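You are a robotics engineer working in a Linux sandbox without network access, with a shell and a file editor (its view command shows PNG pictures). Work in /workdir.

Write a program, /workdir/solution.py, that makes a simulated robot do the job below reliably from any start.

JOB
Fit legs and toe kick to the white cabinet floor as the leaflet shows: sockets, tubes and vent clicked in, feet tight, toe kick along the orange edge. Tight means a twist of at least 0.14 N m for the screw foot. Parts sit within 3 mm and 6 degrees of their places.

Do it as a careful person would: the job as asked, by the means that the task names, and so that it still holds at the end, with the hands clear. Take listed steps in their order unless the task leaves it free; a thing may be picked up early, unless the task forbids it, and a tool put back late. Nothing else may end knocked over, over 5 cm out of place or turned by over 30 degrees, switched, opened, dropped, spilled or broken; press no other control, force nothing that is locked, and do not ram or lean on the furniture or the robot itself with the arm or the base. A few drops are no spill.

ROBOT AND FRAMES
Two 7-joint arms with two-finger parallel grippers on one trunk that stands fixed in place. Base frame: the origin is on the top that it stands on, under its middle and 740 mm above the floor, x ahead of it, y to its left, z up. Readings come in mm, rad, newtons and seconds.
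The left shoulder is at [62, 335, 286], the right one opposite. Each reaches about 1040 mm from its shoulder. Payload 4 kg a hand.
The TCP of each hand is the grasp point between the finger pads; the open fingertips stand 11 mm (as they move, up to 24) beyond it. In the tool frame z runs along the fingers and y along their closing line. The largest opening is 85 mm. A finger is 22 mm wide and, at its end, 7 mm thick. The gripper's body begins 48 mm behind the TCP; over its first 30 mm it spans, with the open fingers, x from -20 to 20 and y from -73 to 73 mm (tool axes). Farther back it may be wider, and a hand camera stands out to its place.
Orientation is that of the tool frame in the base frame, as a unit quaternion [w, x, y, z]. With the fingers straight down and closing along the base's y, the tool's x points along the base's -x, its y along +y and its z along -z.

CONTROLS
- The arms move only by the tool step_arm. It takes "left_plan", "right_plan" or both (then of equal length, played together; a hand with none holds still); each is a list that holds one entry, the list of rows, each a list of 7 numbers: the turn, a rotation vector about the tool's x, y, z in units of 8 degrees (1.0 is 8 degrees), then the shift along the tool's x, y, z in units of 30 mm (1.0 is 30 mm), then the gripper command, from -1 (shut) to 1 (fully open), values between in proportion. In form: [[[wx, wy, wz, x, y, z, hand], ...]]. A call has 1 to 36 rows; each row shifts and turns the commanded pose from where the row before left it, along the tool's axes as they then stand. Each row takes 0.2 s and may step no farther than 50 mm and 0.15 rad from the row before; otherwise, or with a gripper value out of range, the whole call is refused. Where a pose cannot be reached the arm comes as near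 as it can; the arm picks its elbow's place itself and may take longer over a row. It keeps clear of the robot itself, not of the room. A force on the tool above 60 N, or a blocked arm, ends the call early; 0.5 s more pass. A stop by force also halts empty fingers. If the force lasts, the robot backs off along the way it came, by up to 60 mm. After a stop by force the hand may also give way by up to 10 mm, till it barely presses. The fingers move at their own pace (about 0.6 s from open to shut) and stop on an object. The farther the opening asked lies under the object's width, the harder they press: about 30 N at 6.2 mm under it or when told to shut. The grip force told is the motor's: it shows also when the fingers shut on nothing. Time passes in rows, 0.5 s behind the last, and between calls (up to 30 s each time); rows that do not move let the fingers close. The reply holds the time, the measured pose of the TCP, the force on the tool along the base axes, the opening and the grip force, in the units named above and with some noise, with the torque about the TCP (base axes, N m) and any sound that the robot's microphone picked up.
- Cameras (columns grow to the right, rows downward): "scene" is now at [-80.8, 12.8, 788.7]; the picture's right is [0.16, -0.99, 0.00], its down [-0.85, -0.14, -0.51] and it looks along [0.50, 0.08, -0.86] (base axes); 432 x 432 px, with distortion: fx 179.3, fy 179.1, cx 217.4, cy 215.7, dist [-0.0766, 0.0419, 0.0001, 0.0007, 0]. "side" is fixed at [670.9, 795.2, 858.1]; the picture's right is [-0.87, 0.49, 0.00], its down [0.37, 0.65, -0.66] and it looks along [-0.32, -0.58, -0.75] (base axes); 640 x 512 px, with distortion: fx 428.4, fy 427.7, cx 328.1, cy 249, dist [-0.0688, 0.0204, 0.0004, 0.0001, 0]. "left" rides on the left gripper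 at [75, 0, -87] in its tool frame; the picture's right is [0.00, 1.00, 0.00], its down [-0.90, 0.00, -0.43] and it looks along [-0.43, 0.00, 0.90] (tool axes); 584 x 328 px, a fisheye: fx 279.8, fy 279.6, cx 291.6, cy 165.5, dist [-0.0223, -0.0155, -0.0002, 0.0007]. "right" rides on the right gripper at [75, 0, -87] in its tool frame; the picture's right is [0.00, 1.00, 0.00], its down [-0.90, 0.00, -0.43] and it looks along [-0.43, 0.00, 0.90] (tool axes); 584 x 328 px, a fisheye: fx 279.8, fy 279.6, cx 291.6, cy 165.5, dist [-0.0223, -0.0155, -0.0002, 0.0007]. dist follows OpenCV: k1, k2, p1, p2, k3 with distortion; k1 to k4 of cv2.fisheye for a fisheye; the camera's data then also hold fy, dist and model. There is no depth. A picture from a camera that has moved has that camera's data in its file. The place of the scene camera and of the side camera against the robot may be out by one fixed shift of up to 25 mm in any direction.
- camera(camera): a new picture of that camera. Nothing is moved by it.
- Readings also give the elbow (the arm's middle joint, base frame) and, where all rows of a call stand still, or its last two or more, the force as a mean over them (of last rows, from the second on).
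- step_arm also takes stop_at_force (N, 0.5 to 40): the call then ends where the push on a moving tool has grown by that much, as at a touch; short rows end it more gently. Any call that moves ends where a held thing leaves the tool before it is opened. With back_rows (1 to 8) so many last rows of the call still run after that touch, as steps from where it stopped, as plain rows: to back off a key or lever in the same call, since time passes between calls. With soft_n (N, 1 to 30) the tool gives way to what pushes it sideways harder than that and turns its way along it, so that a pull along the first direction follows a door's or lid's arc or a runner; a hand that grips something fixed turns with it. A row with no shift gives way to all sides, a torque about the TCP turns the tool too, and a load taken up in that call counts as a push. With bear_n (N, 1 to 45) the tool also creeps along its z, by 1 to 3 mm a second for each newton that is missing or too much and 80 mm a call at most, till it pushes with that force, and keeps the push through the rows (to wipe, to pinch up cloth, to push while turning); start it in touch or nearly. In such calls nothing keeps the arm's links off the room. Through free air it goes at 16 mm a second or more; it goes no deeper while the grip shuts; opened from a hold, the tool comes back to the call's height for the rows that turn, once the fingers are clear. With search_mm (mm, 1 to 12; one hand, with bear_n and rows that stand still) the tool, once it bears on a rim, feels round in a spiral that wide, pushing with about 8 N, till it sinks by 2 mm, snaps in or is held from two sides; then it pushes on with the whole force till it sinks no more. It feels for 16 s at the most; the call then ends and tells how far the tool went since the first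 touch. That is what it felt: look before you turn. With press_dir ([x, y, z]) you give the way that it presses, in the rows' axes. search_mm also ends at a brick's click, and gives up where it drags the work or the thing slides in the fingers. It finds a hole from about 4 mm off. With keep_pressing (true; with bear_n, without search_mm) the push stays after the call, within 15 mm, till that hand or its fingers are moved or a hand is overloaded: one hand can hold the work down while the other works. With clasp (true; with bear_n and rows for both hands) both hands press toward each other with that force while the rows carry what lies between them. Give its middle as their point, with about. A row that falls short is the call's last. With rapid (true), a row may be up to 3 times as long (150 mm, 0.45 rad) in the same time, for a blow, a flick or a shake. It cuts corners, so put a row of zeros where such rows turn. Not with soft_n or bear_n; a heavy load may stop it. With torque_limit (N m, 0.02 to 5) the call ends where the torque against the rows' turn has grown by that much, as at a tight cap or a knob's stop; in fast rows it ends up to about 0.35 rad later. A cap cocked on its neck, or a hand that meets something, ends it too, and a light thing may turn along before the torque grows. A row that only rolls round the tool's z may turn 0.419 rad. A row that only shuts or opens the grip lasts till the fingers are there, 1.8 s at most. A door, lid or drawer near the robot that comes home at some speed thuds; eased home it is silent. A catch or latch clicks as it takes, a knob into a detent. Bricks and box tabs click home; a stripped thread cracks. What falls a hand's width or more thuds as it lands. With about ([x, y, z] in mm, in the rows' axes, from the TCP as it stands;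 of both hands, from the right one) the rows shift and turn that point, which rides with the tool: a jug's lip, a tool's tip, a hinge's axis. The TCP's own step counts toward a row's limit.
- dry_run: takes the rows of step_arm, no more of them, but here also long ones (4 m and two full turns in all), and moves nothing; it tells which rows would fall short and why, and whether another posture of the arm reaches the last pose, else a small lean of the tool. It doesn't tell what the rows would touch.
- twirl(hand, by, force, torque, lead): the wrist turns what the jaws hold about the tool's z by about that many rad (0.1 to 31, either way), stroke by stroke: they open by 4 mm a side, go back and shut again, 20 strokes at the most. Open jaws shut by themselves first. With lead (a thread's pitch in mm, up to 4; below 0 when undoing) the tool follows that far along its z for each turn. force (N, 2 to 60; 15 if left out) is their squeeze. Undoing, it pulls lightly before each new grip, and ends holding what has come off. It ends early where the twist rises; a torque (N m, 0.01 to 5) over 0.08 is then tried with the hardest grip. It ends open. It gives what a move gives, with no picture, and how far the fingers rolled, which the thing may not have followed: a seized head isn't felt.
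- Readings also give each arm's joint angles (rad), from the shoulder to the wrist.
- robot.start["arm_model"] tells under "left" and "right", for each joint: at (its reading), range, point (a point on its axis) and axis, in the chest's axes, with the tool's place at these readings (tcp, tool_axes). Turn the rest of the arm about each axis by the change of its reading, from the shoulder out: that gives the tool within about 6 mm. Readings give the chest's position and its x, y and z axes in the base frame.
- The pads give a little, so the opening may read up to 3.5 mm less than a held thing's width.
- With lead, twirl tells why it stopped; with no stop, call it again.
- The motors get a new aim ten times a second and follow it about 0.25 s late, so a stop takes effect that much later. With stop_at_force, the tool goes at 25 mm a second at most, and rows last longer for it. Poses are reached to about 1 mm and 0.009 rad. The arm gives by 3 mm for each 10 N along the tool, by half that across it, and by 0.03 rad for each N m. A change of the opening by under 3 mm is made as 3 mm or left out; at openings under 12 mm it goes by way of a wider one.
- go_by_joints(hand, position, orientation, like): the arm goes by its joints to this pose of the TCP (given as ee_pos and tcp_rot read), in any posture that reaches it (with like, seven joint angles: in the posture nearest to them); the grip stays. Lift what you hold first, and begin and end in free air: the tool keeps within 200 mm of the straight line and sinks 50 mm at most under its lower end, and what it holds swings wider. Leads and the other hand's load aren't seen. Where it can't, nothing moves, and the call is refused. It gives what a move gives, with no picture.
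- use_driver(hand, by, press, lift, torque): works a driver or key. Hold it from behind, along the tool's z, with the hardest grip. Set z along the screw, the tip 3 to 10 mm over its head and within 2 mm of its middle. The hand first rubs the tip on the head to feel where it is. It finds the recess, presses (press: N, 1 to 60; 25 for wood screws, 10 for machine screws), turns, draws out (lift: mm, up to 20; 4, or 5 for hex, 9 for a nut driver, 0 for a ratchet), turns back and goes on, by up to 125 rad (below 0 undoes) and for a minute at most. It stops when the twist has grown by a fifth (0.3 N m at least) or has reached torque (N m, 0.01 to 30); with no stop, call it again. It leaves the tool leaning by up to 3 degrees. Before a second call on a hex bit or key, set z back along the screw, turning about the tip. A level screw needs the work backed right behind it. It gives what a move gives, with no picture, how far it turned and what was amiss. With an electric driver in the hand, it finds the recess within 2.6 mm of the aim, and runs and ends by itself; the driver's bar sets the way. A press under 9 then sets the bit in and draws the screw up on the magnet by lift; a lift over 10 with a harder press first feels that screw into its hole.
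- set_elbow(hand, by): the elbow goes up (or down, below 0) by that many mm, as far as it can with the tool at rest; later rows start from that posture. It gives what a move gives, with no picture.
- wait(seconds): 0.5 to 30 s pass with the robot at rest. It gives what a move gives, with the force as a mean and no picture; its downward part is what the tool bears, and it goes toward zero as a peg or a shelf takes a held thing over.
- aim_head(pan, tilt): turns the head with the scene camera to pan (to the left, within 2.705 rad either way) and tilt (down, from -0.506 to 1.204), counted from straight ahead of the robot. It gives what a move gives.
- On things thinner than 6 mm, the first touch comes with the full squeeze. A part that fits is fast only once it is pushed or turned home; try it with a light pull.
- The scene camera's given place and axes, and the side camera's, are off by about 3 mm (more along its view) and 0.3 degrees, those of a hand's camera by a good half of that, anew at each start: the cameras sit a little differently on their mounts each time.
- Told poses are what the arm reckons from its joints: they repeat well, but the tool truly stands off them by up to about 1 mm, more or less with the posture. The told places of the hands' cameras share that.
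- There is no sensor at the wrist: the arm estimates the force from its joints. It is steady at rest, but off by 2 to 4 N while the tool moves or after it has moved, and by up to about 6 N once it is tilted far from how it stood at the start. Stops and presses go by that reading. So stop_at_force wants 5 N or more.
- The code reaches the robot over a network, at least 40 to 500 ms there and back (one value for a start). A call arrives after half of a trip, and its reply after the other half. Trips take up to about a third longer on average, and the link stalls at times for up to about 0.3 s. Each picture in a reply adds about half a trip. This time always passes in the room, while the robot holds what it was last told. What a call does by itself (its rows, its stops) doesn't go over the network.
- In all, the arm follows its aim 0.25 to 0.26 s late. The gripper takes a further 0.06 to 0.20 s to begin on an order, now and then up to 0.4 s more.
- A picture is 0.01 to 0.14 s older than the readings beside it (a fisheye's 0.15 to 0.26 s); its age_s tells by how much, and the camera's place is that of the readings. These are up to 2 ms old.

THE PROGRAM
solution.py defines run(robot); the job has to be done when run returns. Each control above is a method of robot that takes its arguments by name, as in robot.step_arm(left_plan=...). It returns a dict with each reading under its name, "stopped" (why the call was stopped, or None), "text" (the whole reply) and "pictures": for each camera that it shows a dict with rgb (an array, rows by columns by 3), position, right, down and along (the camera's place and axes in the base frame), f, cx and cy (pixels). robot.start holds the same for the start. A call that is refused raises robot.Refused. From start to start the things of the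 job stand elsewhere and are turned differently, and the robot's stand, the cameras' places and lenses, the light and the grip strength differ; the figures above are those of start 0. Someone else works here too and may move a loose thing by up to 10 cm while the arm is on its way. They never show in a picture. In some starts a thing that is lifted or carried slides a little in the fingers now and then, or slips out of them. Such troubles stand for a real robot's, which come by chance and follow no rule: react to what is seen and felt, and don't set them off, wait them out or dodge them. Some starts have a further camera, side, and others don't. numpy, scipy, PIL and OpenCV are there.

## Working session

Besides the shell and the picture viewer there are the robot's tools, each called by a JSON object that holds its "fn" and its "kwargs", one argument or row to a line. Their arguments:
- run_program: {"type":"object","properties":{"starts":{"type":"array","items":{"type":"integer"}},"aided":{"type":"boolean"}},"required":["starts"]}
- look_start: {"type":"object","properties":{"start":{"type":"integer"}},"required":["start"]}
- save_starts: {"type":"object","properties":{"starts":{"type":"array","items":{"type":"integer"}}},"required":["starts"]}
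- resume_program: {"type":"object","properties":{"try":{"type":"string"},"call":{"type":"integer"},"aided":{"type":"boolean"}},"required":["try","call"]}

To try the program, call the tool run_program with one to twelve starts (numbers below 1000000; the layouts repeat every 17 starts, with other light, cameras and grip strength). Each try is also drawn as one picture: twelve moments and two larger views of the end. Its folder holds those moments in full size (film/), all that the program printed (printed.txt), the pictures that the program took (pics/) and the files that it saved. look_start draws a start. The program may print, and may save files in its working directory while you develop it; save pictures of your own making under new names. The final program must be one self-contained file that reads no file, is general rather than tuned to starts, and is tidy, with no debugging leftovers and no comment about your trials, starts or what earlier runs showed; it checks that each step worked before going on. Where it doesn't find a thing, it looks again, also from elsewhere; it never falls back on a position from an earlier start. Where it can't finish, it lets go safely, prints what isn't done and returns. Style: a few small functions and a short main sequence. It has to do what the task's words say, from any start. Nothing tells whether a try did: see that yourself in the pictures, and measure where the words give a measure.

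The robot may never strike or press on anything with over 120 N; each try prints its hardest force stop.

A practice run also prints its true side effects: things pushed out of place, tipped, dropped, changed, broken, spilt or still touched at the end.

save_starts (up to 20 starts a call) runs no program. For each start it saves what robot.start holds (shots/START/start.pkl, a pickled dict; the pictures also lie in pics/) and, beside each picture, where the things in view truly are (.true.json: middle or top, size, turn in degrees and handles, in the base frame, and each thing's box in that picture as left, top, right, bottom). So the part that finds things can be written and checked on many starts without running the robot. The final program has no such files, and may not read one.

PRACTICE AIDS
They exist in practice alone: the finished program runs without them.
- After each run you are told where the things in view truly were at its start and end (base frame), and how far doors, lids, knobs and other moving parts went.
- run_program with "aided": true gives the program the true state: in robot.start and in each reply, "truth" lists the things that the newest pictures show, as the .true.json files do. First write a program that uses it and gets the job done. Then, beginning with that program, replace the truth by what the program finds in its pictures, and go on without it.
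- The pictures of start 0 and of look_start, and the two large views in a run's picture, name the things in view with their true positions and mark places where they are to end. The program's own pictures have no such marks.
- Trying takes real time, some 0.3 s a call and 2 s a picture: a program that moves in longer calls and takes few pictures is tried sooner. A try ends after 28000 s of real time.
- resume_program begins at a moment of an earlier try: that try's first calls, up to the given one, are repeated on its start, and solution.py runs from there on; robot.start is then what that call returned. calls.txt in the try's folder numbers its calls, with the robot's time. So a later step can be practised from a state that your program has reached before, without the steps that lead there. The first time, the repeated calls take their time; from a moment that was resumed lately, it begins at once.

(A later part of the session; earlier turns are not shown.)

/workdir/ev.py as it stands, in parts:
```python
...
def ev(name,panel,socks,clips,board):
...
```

```bash
cd /workdir && ls runs/035_start205/pics | grep png | tr '\n' ' ' | cut -c1-4000; echo; cat runs/035_start205/pics/$(ls runs/035_start205/pics | grep json | tail -1); cat t_see.py; cat mk.sh; cat src/x_full.py src/x_drop.py
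```

```text
000_left.png 000_right.png 000_scene.png 000_side.png 009_left.png 012_left.png 016_left.png 020_left.png 024_left.png 028_left.png 033_right.png 037_right.png 041_right.png 045_right.png 049_right.png 053_right.png 059_right.png 063_right.png 070_left.png 074_left.png 079_left.png 085_left.png 088_left.png 1002_left.png 1008_right.png 1011_right.png 1014_right.png 1019_right.png 1022_right.png 1025_right.png 1029_left.png 1032_left.png 1035_left.png 1038_left.png 103_right.png 1041_left.png 1044_left.png 1047_left.png 1051_right.png 1054_right.png 1057_right.png 1060_right.png 1063_right.png 1066_right.png 1072_right.png 1075_right.png 1078_right.png 1082_left.png 1085_left.png 1088_left.png 1091_left.png 1095_left.png 1098_left.png 109_right.png 1101_left.png 1105_right.png 1108_right.png 1111_right.png 1114_right.png 1117_right.png 1121_right.png 112_right.png 1130_left.png 1134_left.png 1137_left.png 1144_right.png 1147_right.png 1150_right.png 125_right.png 131_right.png 135_right.png 149_left.png 155_left.png 161_left.png 164_left.png 169_left.png 172_left.png 175_left.png 180_left.png 186_left.png 189_left.png 202_left.png 208_left.png 213_left.png 220_left.png 225_left.png 231_left.png 235_left.png 242_left.png 246_left.png 252_left.png 256_left.png 269_left.png 274_left.png 278_left.png 289_left.png 295_left.png 301_left.png 313_left.png 318_left.png 322_left.png 331_left.png 336_left.png 340_left.png 351_left.png 356_left.png 359_left.png 373_left.png 379_left.png 382_left.png 395_left.png 400_left.png 405_left.png 420_right.png 426_right.png 429_right.png 442_right.png 447_right.png 453_right.png 460_right.png 469_right.png 476_left.png 481_left.png 489_left.png 494_left.png 501_left.png 504_left.png 515_left.png 520_left.png 523_left.png 538_right.png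 543_right.png 547_right.png 556_right.png 561_right.png 566_right.png 570_right.png 576_left.png 579_left.png 582_left.png 587_right.png 591_right.png 599_right.png 603_right.png 610_right.png 614_right.png 618_right.png 621_right.png 627_left.png 631_left.png 634_left.png 641_right.png 647_right.png 652_right.png 656_right.png 659_right.png 666_left.png 669_left.png 672_left.png 679_right.png 686_right.png 690_right.png 694_right.png 697_right.png 704_left.png 707_left.png 710_left.png 717_right.png 723_right.png 727_right.png 730_right.png 733_right.png 741_left.png 746_left.png 750_left.png 755_left.png 759_left.png 762_left.png 770_right.png 776_right.png 781_right.png 787_left.png 790_left.png 793_left.png 797_left.png 800_left.png 803_left.png 807_right.png 810_right.png 813_right.png 816_right.png 819_right.png 823_right.png 830_right.png 834_right.png 837_right.png 841_right.png 844_right.png 847_right.png 852_right.png 860_right.png 865_right.png 869_right.png 872_right.png 877_right.png 880_right.png 883_right.png 886_right.png 892_left.png 895_left.png 898_left.png 901_left.png 904_left.png 907_left.png 911_right.png 914_right.png 917_right.png 920_right.png 923_right.png 934_right.png 942_left.png 945_left.png 948_left.png 954_right.png 957_right.png 960_right.png 964_right.png 967_right.png 970_right.png 976_right.png 979_right.png 982_right.png 989_left.png 996_left.png 999_left.png 

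{"position": [391.6, -203.3, 340.5], "right": [-0.3402, 0.9404, 0.0026], "down": [0.9312, 0.3373, -0.1381], "along": [-0.1307, -0.0447, -0.9904], "f": 279.8, "cx": 291.6, "cy": 165.5, "fy": 279.6, "dist": [-0.0223, -0.0155, -0.0002, 0.0007], "model": "fisheye", "age_s": 0.171}from dev import *
import zlib
def state(run,n):
    S=pickle.loads(zlib.decompress(open(glob.glob(f'runs/{run}*/state_{n}.pk')[0],'rb').read()))
    if 'corrections' in S:
        M=np.eye(4); M[:3,:3]=Rotation.from_matrix(np.array([[0,1,0],[-0.9034,0,-0.4288],[-0.4288,0,0.9034]]).T).as_matrix(); M=shifted(frame(pitch=-0.09)@M,75.07,0,-87.28)
        S['mounts']={h:M@c for h,c in S.pop('corrections').items()}
    return S
def view(run,n,S=None,width=85):
    f=[f for f in glob.glob(f'runs/{run}*/pics/{n:03d}_*.png') if 'left' in f or 'right' in f][0]
    v=loadview(f,width)
    if S: v.pose=v.pose@S['corrections'][v.hand]; v.lay_panel(S['panel'])
    return v
KS=[PANEL,SOCKET,CLIP,TUBE,FOOT,BOARD,VENT]
def job(run,n):
    S=state(run,n)
    class C: start=S.pop('start')
    j=Fitter(C); j.robot.opening=S.pop('opening'); S.pop('n'); th=lambda t:Thing(KS[t[0]],*t[1:])
    vars(j).update(S); j.loose=[th(t) for t in j.loose]; j.fitted=[(KS[k],p) for k,p in j.fitted]
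    if j.grasp: j.grasp=Grasp(*j.grasp); j.grasp=j.grasp._replace(thing=th(j.grasp.thing))
    return j
def relief_img(j,x0,x1,y0,y1,s=3):
    H=j.relief().heights; a=((np.array([[x0,y0],[x1,y1]])-Relief.CORNER)/2).astype(int)
    h=H[a[0,0]:a[1,0],a[0,1]:a[1,1]][::-1,::-1]
    return cv2.resize(cv2.applyColorMap(np.clip(h*3,0,255).astype(np.uint8),cv2.COLORMAP_TURBO),None,fx=s,fy=s,interpolation=0)
def ortho(views,x0,x1,y0,y1,z,s=1.5):
    c=level_points(lattice(np.arange(x1,x0,-1/s),np.arange(y1,y0,-1/s)),z); out=0; W=1e-9
    for v in views:
        d=norm(v.eye-c,axis=-1); px=v.project(c); w=((v.eye[2]-z)/d)**24*(400/d)**2*sample(v.free,px)
        out=out+w[...,None]*sample(v.picture['rgb'],px); W=W+w[...,None]
    return (255*(out/W/255)**0.7).astype(np.uint8)[...,::-1].copy()
def held_view(run,n):
    """view for log call n, with the robot's readings, and the job state before it"""
    cams=pickle.load(open(glob.glob(f'runs/{run}*/cams.pk')[0],'rb')); R=cams[n]
    ns=sorted(int(f.split('_')[-1][:-3]) for f in glob.glob(f'runs/{run}*/state_*.pk'))
    j=job(run,max(k for k in ns if k<n)); j.robot.reading={**j.robot.reading,**R}
    fs=sorted(glob.glob(f'runs/{run}*/pics/*_left.json')+glob.glob(f'runs/{run}*/pics/*_right.json'))
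    fs=[f for f in fs if '/000_' not in f and 'true' not in f]
    f=sorted(fs,key=lambda f:int(f.split('/')[-1].split('_')[0]))[sorted(cams).index(n)-len(cams)]
    c=json.load(open(f)); c['rgb']=cv2.imread(f[:-4]+'png')[...,::-1].copy(); h='left' if 'left' in f else 'right'
    v=View(c,h,j.robot.pose(h)@j.mounts[h],robot_clouds(j.robot),j.panel); v.tool=j.robot.pose(h)
    later=[k for k in ns if k>=n]; v.after=job(run,later[0]) if later else None
    return v,j
#!/bin/bash
# mk.sh [state file]: dev build
cd /workdir; cat src/[a-h]_*.py src/x_log.py > solution.py
if [ -n "$1" ]; then echo "BLOB='$(base64 -w0 $1)'" >> solution.py; else echo "BLOB=None" >> solution.py; fi
cat src/x_exp.py >> solution.py; python3 -m py_compile solution.py

def _seat(self,kind,pose):
    robot,hand=self.robot,self.hand; goal=pose@self.grasp.hold; L('  . goal',V(goal[:3,3]))
    gap=lambda t:L('  . gap',t,V(self.held_pose()[:3,3]-pose[:3,3]),'clicks',robot.clicks)
    robot.move(hand,shifted(goal,z=DEPTHS[kind]+4),6,stop_at_force=10)
    if kind in (BOARD,VENT): self.look(hand)
    self.lower_into(pose,DEPTHS[kind]); gap('in')
    n=robot.clicks
    if kind is FOOT:
        self.look(hand)
        for i in range(3):
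            robot.call('twirl',hand=hand,by=12,force=20,torque=0.2,lead=2.5); gap('twirl'); self.look(hand)
            if 'twist' in robot.reading['text']: L(robot.reading['text'][:500]); break
    elif kind is CLIP:
        robot.press(hand,8); gap('press')
    else:
        for f in (12,22,32):
            robot.press(hand,f); gap('press%d'%f)
            if robot.clicks>n: break
    self.let_go(); self.look(hand)
Fitter.seat=_seat
def run(robot):
    j=restore(robot,BLOB) if BLOB else Fitter(robot)
    try:
        if not BLOB:
            for h in HANDS: j.robot.nudge(h,z=max(0,350-j.robot.pose(h)[2,3]),stride=40)
            j.survey()
        for kind in (SOCKET,CLIP,TUBE,FOOT,BOARD,VENT):
            for i in range(20):
                if not j.free_places(kind): break
                j.put() if j.grasp else j.pick(kind)
        snapshot(j)
    except Exception: L(traceback.format_exc()[-600:])
    finish()

_R=np.random.default_rng(int(time.time())); _D={'n':0}
def _drop(s,what,tilt=0):
    r,h=s.robot,s.hand; _D['n']+=1; L('  . gap INJECT',what,s.grasp.thing.kind.name)
    if tilt: r.move(h,shifted(r.pose(h),z=25)@frame(yaw=_R.uniform(-20,20),pitch=_R.uniform(-tilt,tilt),roll=_R.uniform(-tilt,tilt)*.6))
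    r.grip(h,s.grasp.width+14)
    if what=='seat': r.nudge(h,z=70)
    r.grip(h,0); s.check_held()
_ch=Fitter.check_hold
def _ch2(s,view,lifted=False):
    if s.grasp.thing.kind is not BOARD and _D['n']<5 and _R.uniform()<(0.06 if lifted else 0.02)*(3 if s.grasp.thing.kind is VENT else 1): _drop(s,'lift' if lifted else 'hover',20 if lifted else 0)
    return _ch(s,view,lifted)
Fitter.check_hold=_ch2
_li=Fitter.lower_into
def _li2(s,pose,depth):
    if _D['n']<6 and _R.uniform()<(0.04 if COUNTS[s.grasp.thing.kind]>1 else 0.3):
        if s.gap(pose)>depth: s.robot.reach(s.hand,shifted(pose@s.grasp.hold,z=depth+_R.uniform(3,22)),5,9)
        _drop(s,'seat')
    return _li(s,pose,depth)
Fitter.lower_into=_li2
_th=Fitter.thread_in
def _th2(s,pose,depth):
    e=_R.uniform(-2,2); L('  . gap INJECT y error %.1f'%e); return _th(s,pose@frame(y=e),depth)
Fitter.thread_in=_th2
```

```bash
cd /workdir && cat > sheet.py <<'E'
import sys,glob,cv2,numpy as np
run=sys.argv[1]; ims=[]
for n in sys.argv[2:]:
    f=[f for f in glob.glob(f'runs/{run}/pics/{int(n):03d}_*.png') if 'left' in f or 'right' in f][0]
    im=cv2.imread(f); cv2.putText(im,f.split('/')[-1],(5,15),0,0.5,(0,255,255),1); ims.append(im)
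while len(ims)%3: ims.append(0*ims[0])
cv2.imwrite('v/a.png',np.vstack([np.hstack(ims[i:i+3]) for i in range(0,len(ims),3)]))
E
python3 sheet.py 035_start205 476 481 489 494 501 504 515 520 523 538 543 547 556 561 566
```

```text
(no output)
```

View /workdir/v/a.png

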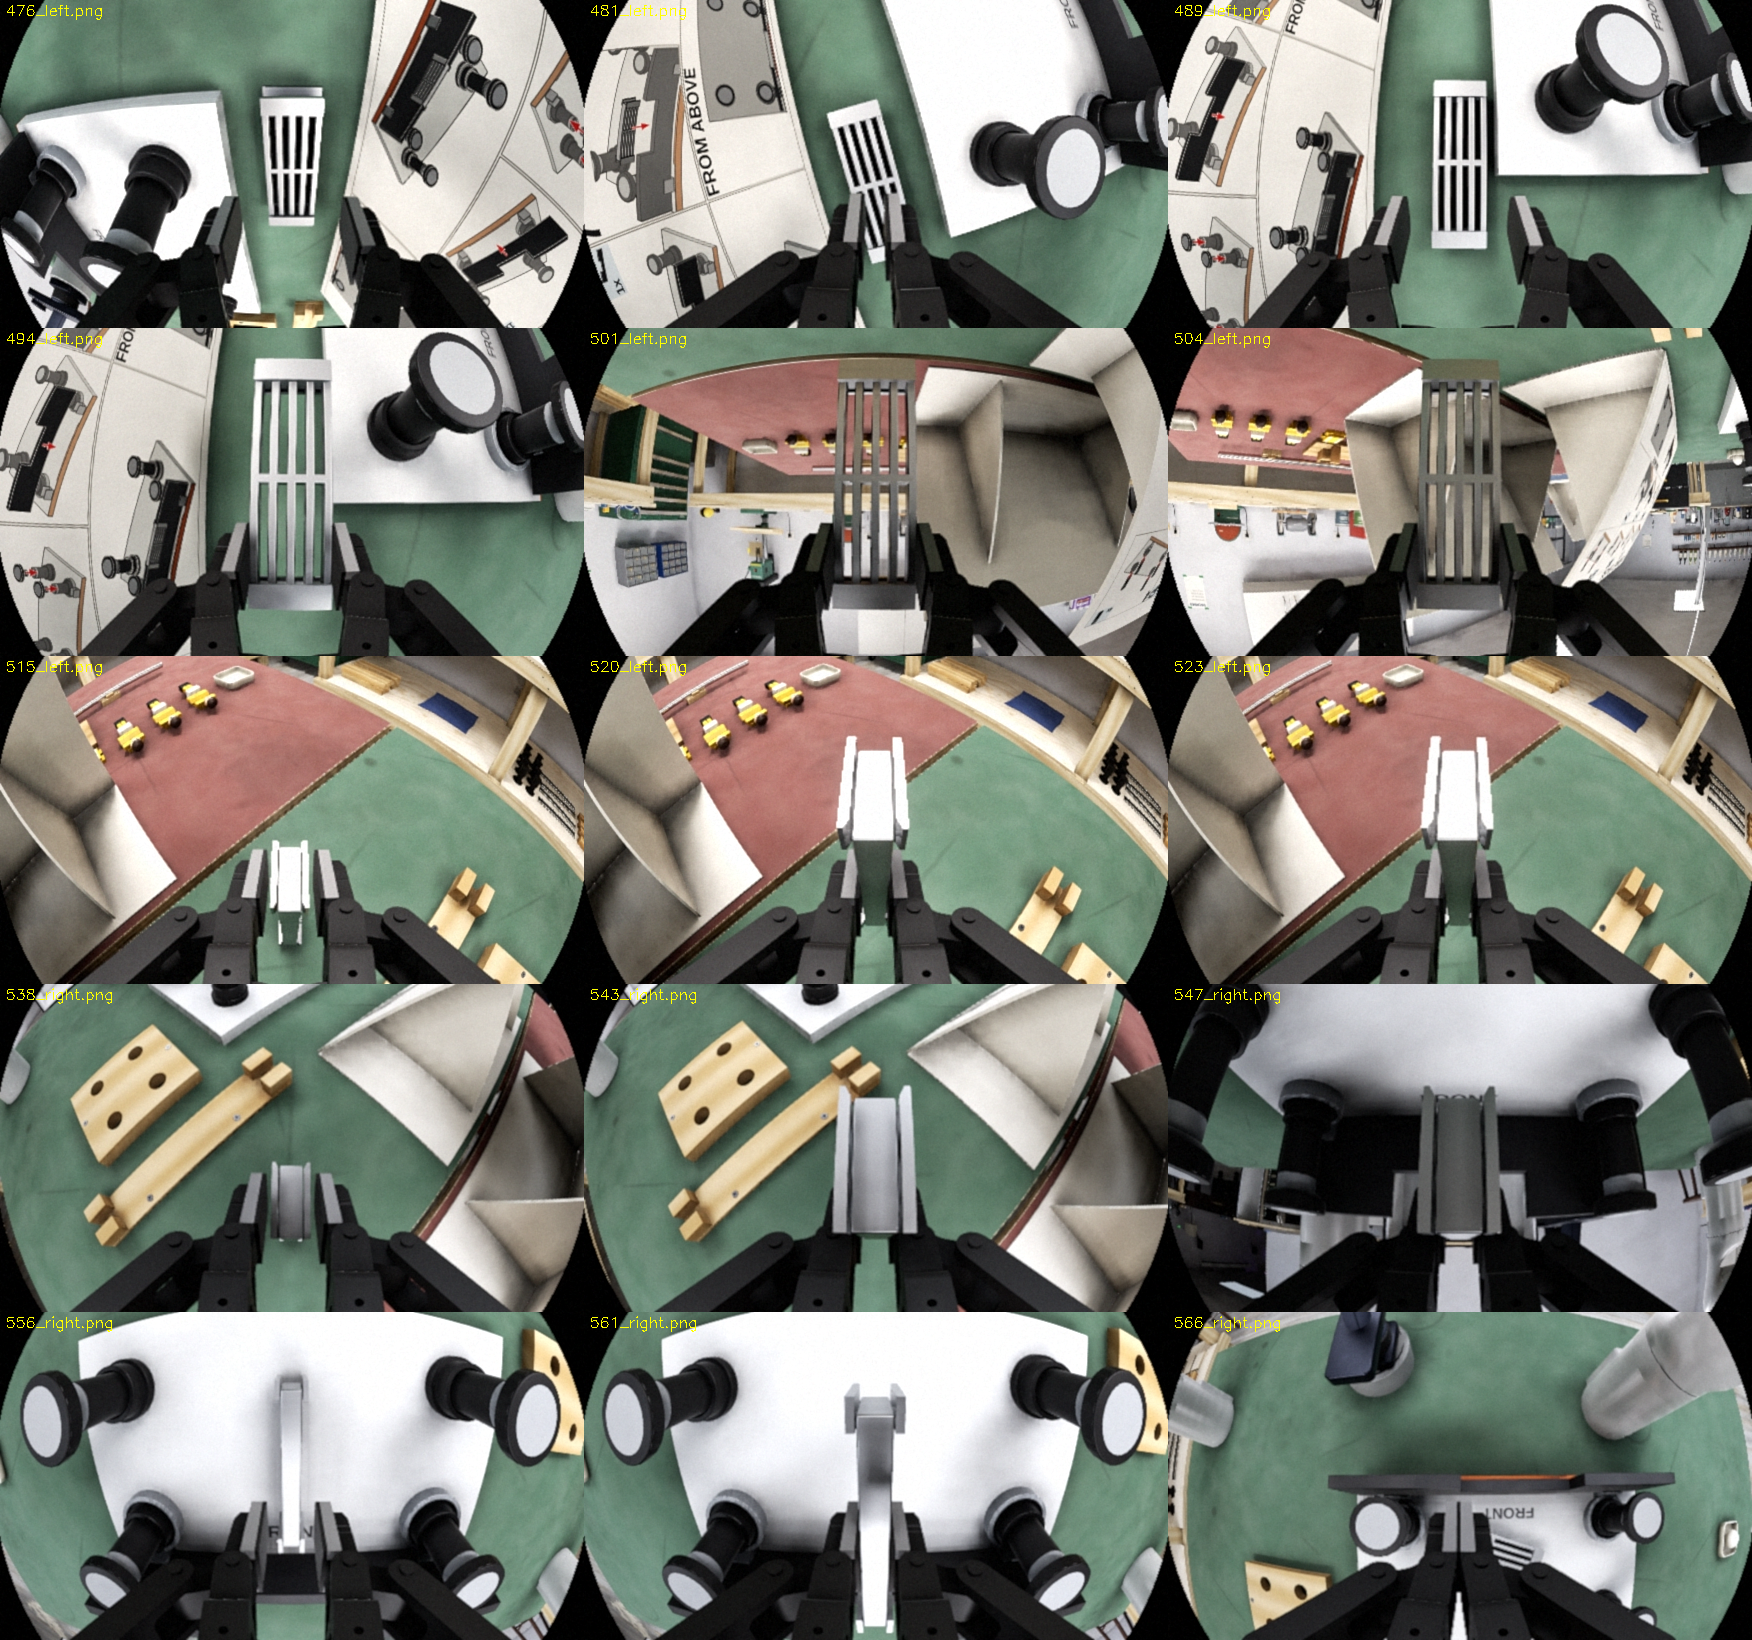

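```bash
cd /workdir && python3 sheet.py 035_start205 570 576 579 582 587 591 599 603 610 614 618 627 631 634 641 
```

```text
(no output)
```

View /workdir/v/a.png

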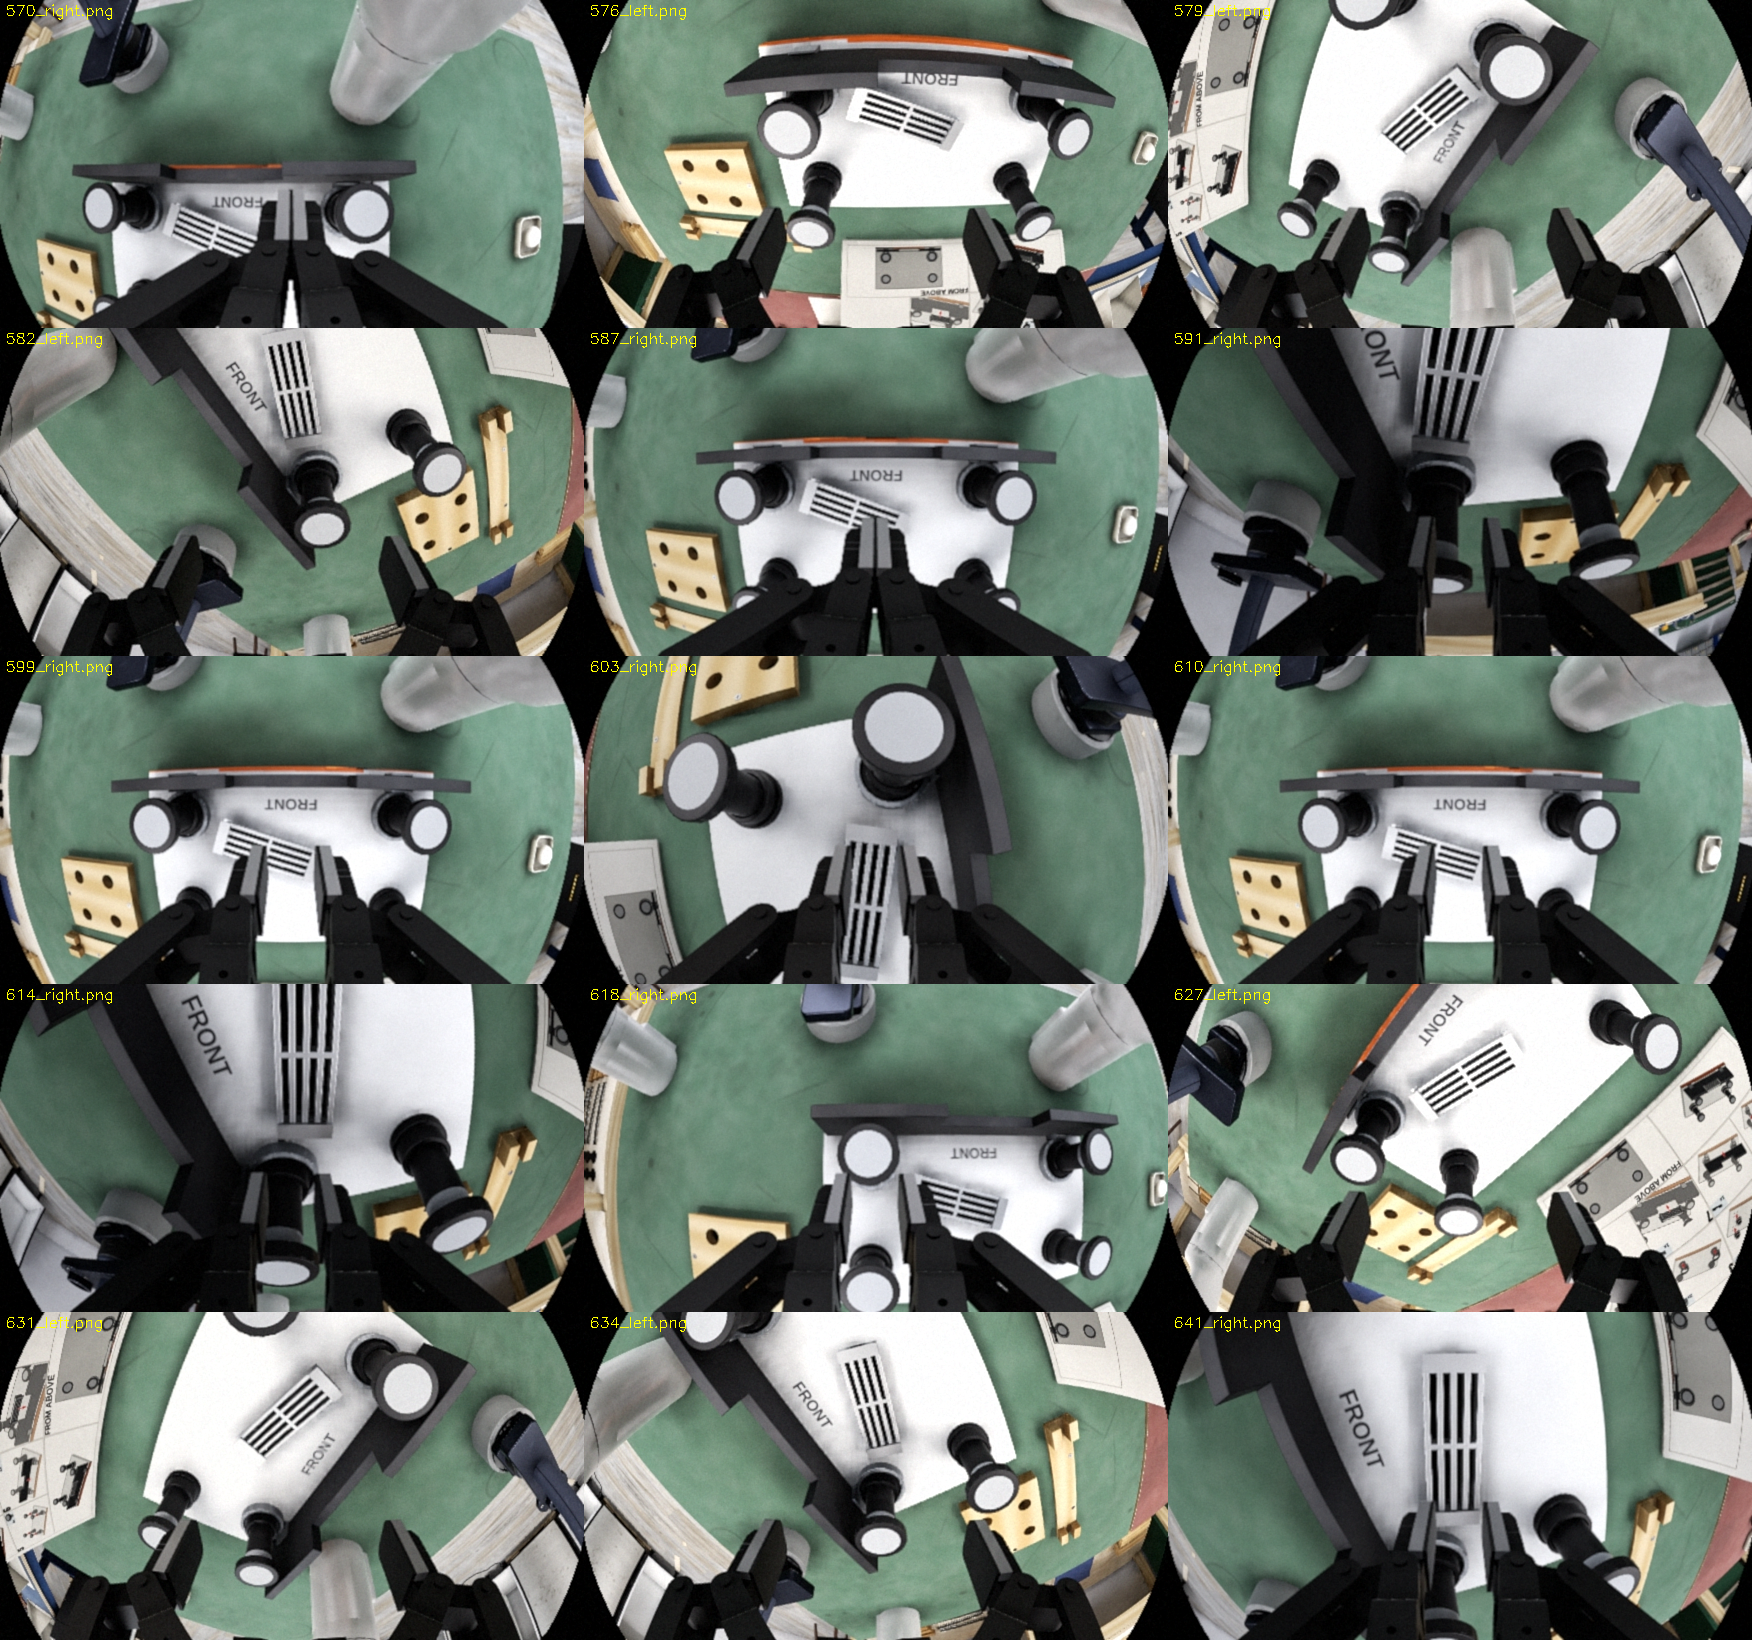

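```bash
cd /workdir && cat > ends.py <<'E'
import sys,glob,cv2,numpy as np
ims=[]
for d in sorted(glob.glob(f'runs/{sys.argv[1]}*')):
    fs=sorted([f for f in glob.glob(d+'/pics/*.png') if 'left' in f or 'right' in f],key=lambda f:int(f.split('/')[-1].split('_')[0]))
    im=cv2.imread(fs[-1])[40:260,60:524]; im=cv2.resize((255*(im/255)**0.7).astype(np.uint8),None,fx=1.3,fy=1.3,interpolation=cv2.INTER_CUBIC); cv2.putText(im,d[-8:]+' '+fs[-1].split('/')[-1],(5,15),0,0.5,(0,255,255),1); ims.append(im)
while len(ims)%3: ims.append(0*ims[0])
cv2.imwrite('v/a.png',np.vstack([np.hstack(ims[i:i+3]) for i in range(0,len(ims),3)]))
E
python3 ends.py 035
```

```text
(no output)
```

View /workdir/v/a.png

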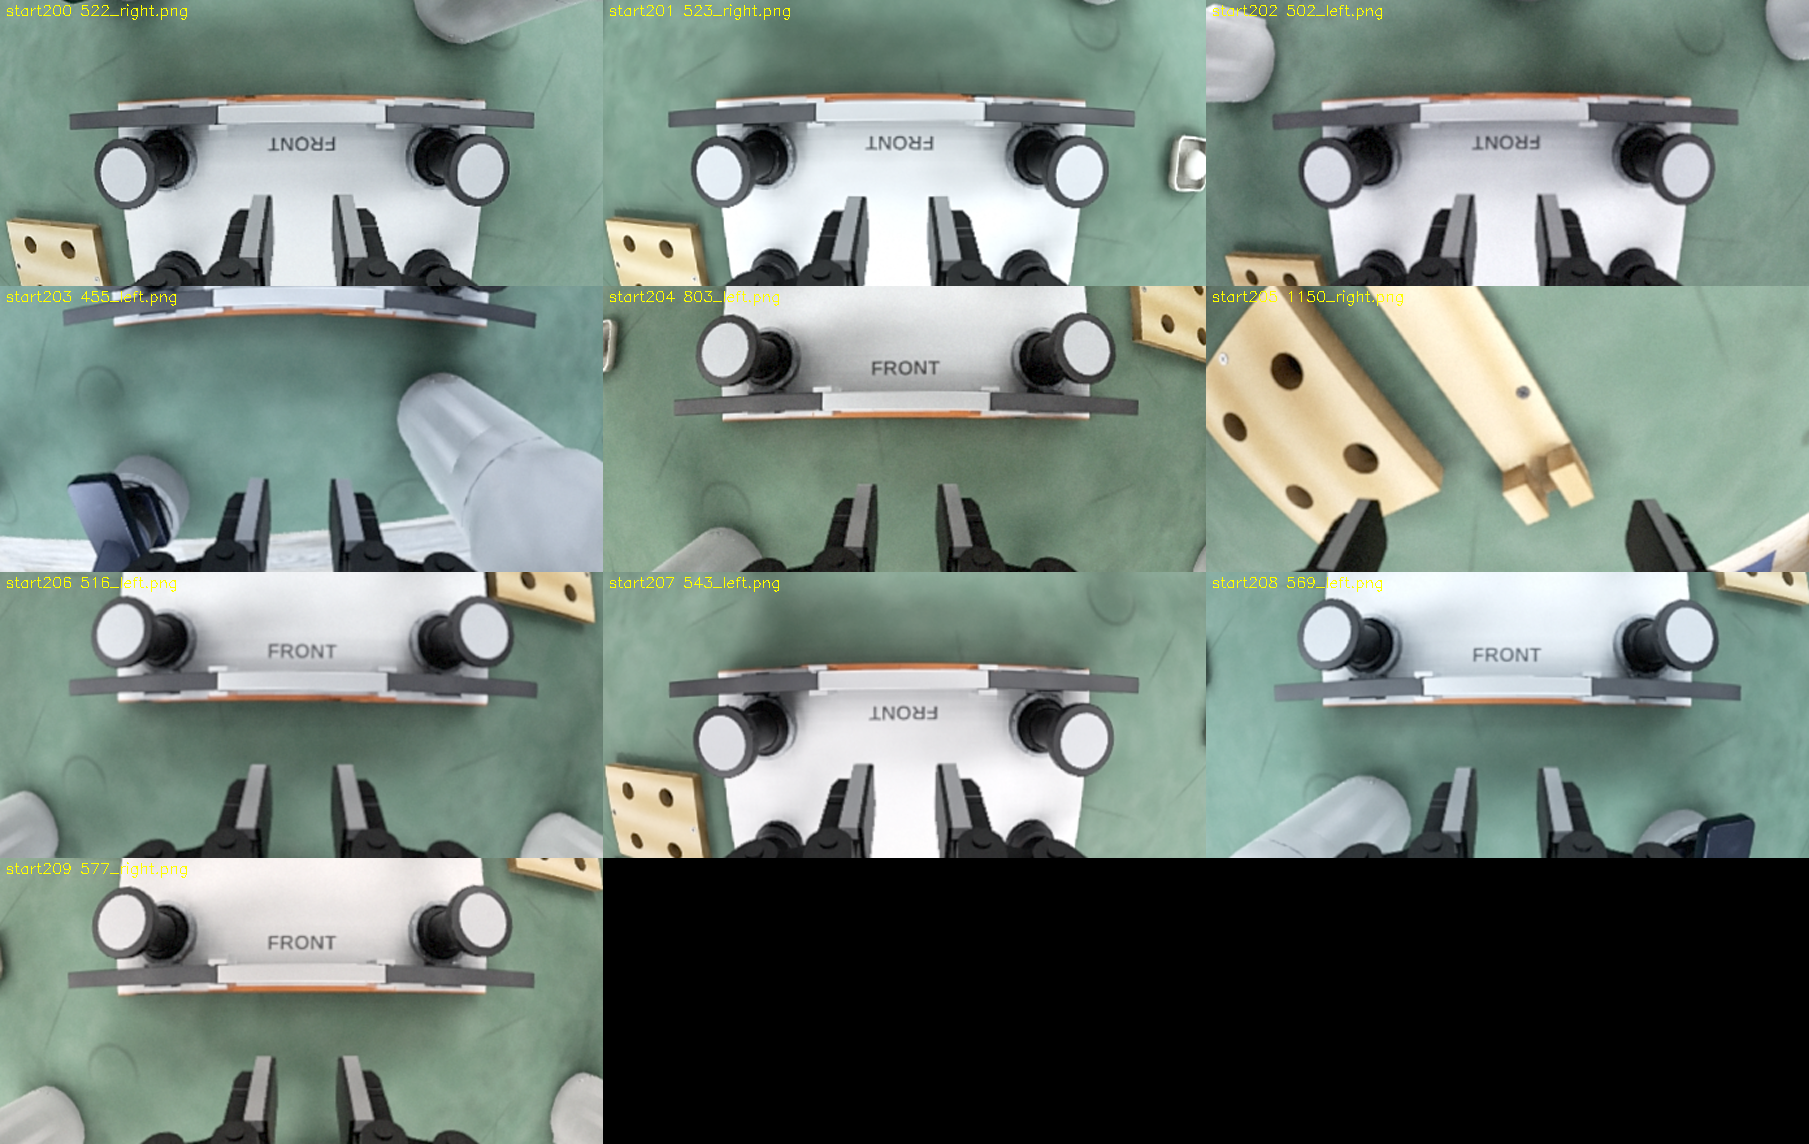

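```bash
cd /workdir && python3 - <<'E'
from ev import ev
ev(200,(275,170,-91),(218,296,215,46,333,44,335,294),(205,45,208,296),(178,171))
ev(201,(323,120,-91),(263,-4,385,245,267,246,381,-5),(253,-3,257,247),(226,123))
ev(202,(253,-42,-94),(185,-162,204,88,302,-171,322,78),(194,89,175,-162),(156,-35))
ev(203,(287,-210,-96),(360,-92,215,-327,332,-341,243,-79),(204,-326,234,-77),(191,-198))
ev(204,(349,147,-86),(299,18,417,26,283,268,401,275),(288,17,273,267),(252,140))
ev(205,(273,171,-89),(334,47,216,46,214,296,332,297),(204,295,207,46),(177,170))
ev(206,(337,-11,-88),(400,-134,282,-137,393,116,275,112),(273,-138,266,112),(241,-14))
ev(207,(334,-185,-87),(283,-312,387,-57,269,-63,400,-306),(258,-63,272,-314),(236,-190))
ev(208,(284,175,-93),(337,47,219,53,349,296,232,302),(221,303,209,53),(187,179))
ev(209,(321,21,-91),(261,-103,383,145,378,-105,265,147),(255,147,251,-104),(224,23))
E
cat dev.py
```

```text
200 yaw -0.6 sock err 0.6 clips [[-68.8, -125.8], [-68.6, 125.2]] board [-97.2  -0.1] off 0.4
201 yaw -0.8 sock err 0.5 clips [[-69.0, -124.4], [-68.6, 125.6]] board [-97.8   1.2] off 1.2
202 yaw -4.5 sock err 0.5 clips [[-69.3, 125.8], [-68.5, -126.0]] board [-97.4  -0.8] off 0.8
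203 yaw -6.5 sock err 0.4 clips [[-69.8, -124.8], [-68.0, 126.0]] board [-97.1   0.9] off 1.0
204 yaw 3.7 sock err 0.3 clips [[-70.0, -125.6], [-69.0, 124.9]] board [-98.   -0.5] off 0.6
205 yaw 0.5 sock err 0.2 clips [[-68.8, 124.2], [-67.8, -124.9]] board [-96.8  -0.6] off 1.0
206 yaw 1.6 sock err 0.5 clips [[-68.0, -125.3], [-67.9, 124.8]] board [-96.5  -0.5] off 1.2
207 yaw 3.1 sock err 0.6 clips [[-70.0, 125.5], [-69.4, -125.9]] board [-98.7  -0.1] off 1.1
208 yaw -2.9 sock err 0.5 clips [[-69.6, 125.1], [-69.0, -125.2]] board [-97.3  -0.5] off 0.6
209 yaw -1.0 sock err 0.6 clips [[-68.8, 124.8], [-68.4, -126.2]] board [-97.6   0.3] off 0.3
import os,json,glob,re,sys,pickle,numpy as np,cv2
src=''.join(open(f).read() for f in sorted(glob.glob('/workdir/src/[a-h]_*.py')))
open('/workdir/core.py','w').write(src)
from core import *
np.set_printoptions(precision=2,suppress=True,linewidth=170)
CAM=np.eye(4); CAM[:3,:3]=np.array([[0,1,0],[-0.9034,0,-0.4288],[-0.4288,0,0.9034]]).T; CAM[:3,3]=75,0,-87
def loadview(f,width=85):
    c=json.load(open(f[:-4]+'.json')); c['rgb']=cv2.imread(f)[...,::-1].copy()
    v=View(c,'left' if 'left' in f else 'right',told_pose(c),[],None); v.tool=v.pose@inv(CAM); v.name=f
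    v.hidden=[apply(v.tool,c) for c in finger_clouds(width)]+[s.skin(20) for s in MAST]+[Round(50,0,0,345,ROBOT,60,y).skin(30) for y in (-330,330)]
    return v
def overlay(v,items,half=None,scale=4,gamma=0.7,mask=True,centre=None,dots=True):
    im=(255*(v.picture['rgb'][...,::-1]/255.)**gamma).astype(np.uint8)
    k,p=items[0]; uv=v.project(apply(p,k.points)); c=(uv.min(0)+uv.max(0))/2 if centre is None else np.array(centre)
    if half is None: half=int(np.ptp(uv,axis=0).max()/2+12); scale=200/half
    M=np.array([[scale,0,scale*(half-c[0])],[0,scale,scale*(half-c[1])]],float); n=int(2*half*scale)
    o=cv2.warpAffine(im,M,(n,n),flags=cv2.INTER_CUBIC)
    if mask:
        m=cv2.warpAffine(v.free,M,(n,n)); cs,_=cv2.findContours((m>0.5).astype(np.uint8),cv2.RETR_LIST,cv2.CHAIN_APPROX_NONE); cv2.drawContours(o,cs,-1,(255,128,0),1)
    for k,p in items if dots else []:
        pts=outline(v,k,p)[0]
        for u in v.project(apply(p,pts))@M[:,:2].T+M[:,2]: cv2.circle(o,(int(round(u[0]*16)),int(round(u[1]*16))),20,(0,0,255),-1,cv2.LINE_AA,4)
    return o
def label(o,t): cv2.putText(o,t,(3,14),cv2.FONT_HERSHEY_SIMPLEX,0.45,(0,255,255),1); return o
from sheet import grid
KN={'cabinet floor':PANEL,'leg socket':SOCKET,'toe kick clip':CLIP,'leg tube':TUBE,'screw foot':FOOT,'toe kick board':BOARD}
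def truething(t):
    k=KN.get(t['name'],VENT); x,y,z=t['centre']; yaw=t['yaw']; z0=t['foot_top_z'][0]; h=t['foot_top_z'][1]-z0
    if k is TUBE: r=k.rests[1 if h<40 else 0]
    elif k is VENT: r=k.rests[1 if h<30 else 0]
    else: r=k.rests[0]
    return Thing(k,frame(x,y,z0,yaw+{PANEL:90,BOARD:90,VENT:90,CLIP:-90}.get(k,0))@r)
def truths(i):
    from truth import things
    return [truething(t) for t in things(i)]
```

```bash
cd /workdir && ls runs/035_start204/pics | grep png | sort -n | tr '\n' ' ' | sed 's/.png//g' | cut -c700-4000; echo; grep -n "" runs/035_start204/calls.txt | tail -3; ls *.py
```

```text
left 435_left 448_left 453_left 457_left 468_right 473_right 476_right 489_right 494_right 499_right 506_right 516_right 524_left 529_left 537_left 541_left 545_left 549_left 552_left 557_left 564_left 572_left 575_left 579_left 582_left 585_left 590_left 597_left 602_left 607_left 610_left 618_left 623_left 629_left 632_left 641_left 646_left 650_left 653_left 660_right 665_right 668_right 673_left 677_left 682_left 685_left 688_left 698_left 704_left 710_left 726_left 730_left 742_left 752_left 757_left 760_left 763_left 769_right 772_right 775_right 782_left 788_left 792_left 803_left 

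733:733 2392.9 s wait
734:734 2393.2 s camera
735:735 2403.4 s go_by_joints
core.py
dev.py
e1.py
ed.py
ends.py
ev.py
ev2.py
ex0.py
kin0.py
lib0.py
mv0.py
sheet.py
solution.py
t1.py
t2.py
t_108.py
t_74.py
t_arm.py
t_b1.py
t_b2.py
t_b3.py
t_b4.py
t_b5.py
t_b6.py
t_b7.py
t_cal.py
t_ch.py
t_co.py
t_co2.py
t_col.py
t_dim.py
t_find.py
t_g.py
t_held.py
t_ins.py
t_mask.py
t_mb.py
t_mb2.py
t_mem.py
t_pan.py
t_peg.py
t_plan.py
t_rrt.py
t_see.py
t_sv.py
t_vent.py
t_vh.py
t_x.py
tidy_v1.py
truth.py
tt.py
```

```bash
cd /workdir && mv sheet.py pics.py && grep -ho "grid([^)]*)[^)]*" t_*.py | sort | uniq | head; ls __pycache__ | head -20; cat t_ins.py; cat t_vent.py | head -30
```

```text
grid(tiles,'v/a.png',2)
grid(tiles,'v/a.png',4)
solution.cpython-313.pyc
from t_sv import *
import time
KK={k.name:k for k in KS}
def ins(run,ns,kind,place,guesses=()):
    vs=[]
    for n in ns: v,j=held_view(run,n); vs.append(v)
    j.barred=j.leaflet
    j.loose=[t for t in j.loose if norm(t.middle[:2]-place[:2])>40]
    for v in vs: v.scene=j.known()
    t=time.time(); G=list(guesses)+[t for _,t in j.find_near(vs,kind,np.array(place,float),35,1)]
    R=j.ranked(likely_poses(vs,G),0.04)
    print(run,kind.name,len(G),' '.join('%.2f(%d,%d,%d,u%.2f)'%(m,*t.middle,t.pose[2,2]) for m,t in R[:3]),'| other',' '.join(['%.2f(u%.2f)'%(m,t.pose[2,2]) for m,t in R if not alike(t,R[0][1])][:2]),'%.0fs'%(time.time()-t))
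    return [overlay(v,[(kind,R[0][1].pose)]) for v in vs]
if __name__=='__main__':
    ims=[]
    for run,last,kind,pl in (('024_start18',328,SOCKET,[271,92,40]),('024_start18',242,SOCKET,[354,510,20]),('024_start19',79,SOCKET,[229,295,20]),('024_start19',392,CLIP,[434,280,20]),('024_start26',513,FOOT,[408,-334,20]),('024_start19',682,FOOT,[273,110,90]),('024_start19',682,TUBE,[273,110,20]),('024_start19',682,SOCKET,[273,110,20])):
        cams=sorted(pickle.load(open(f'runs/{run}/cams.pk','rb')))
        ims.append(np.hstack([cv2.resize(x,(200,200)) for x in ins(run,[c for c in cams if c<=last][-3:],kind,pl)]))
    cv2.imwrite('v/a.png',np.hstack([np.vstack(ims[:4]),np.vstack(ims[4:])]))
from dev import *
import time
class C: pass
i=int(sys.argv[1])
c=C(); c.start=pickle.load(open(f'shots/{i}/start.pkl','rb')); W=Fitter(c); T=truths(i)
W.panel=[t for t in T if t.kind is PANEL][0].pose; W.clutter[:]=0; W.leaflet[:]=0
for k in (SOCKET,CLIP,TUBE,FOOT,BOARD): W.fitted+=[(k,p) for p in W.free_places(k)]
v=Thing(VENT,frame(500,560,0,30)@VENT.rests[1]); W.loose=[v]
R=W.relief(v); holds,widths,gc=VENT.grasps
print(len(holds),may_fit_with(VENT,holds,widths).sum())
stops,dr=W.stopovers(VENT,R); print(len(stops),[p[:3,3].round() for p in stops[::8]])
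t=time.time(); poses,left,on=W.outlook(VENT,R,True); print(left,time.time()-t)
O=options(VENT,poses,R,W.arms())
for j,p in enumerate(poses):
    print(j,p[2,:3].round(1),[(h,int(np.isfinite(O[h].costs[j].min(1))[widths<20].sum()),int(np.isfinite(O[h].costs[j].min(1))[widths>20].sum())) for h in HANDS])
    if j>22: break
```

```bash
cd /workdir && python3 pics.py 035_start204 602 607 610 618 623 629 641 646 650 660 677 682 698 704 710 726 730 742 752 757 760
```

```text
(no output)
```

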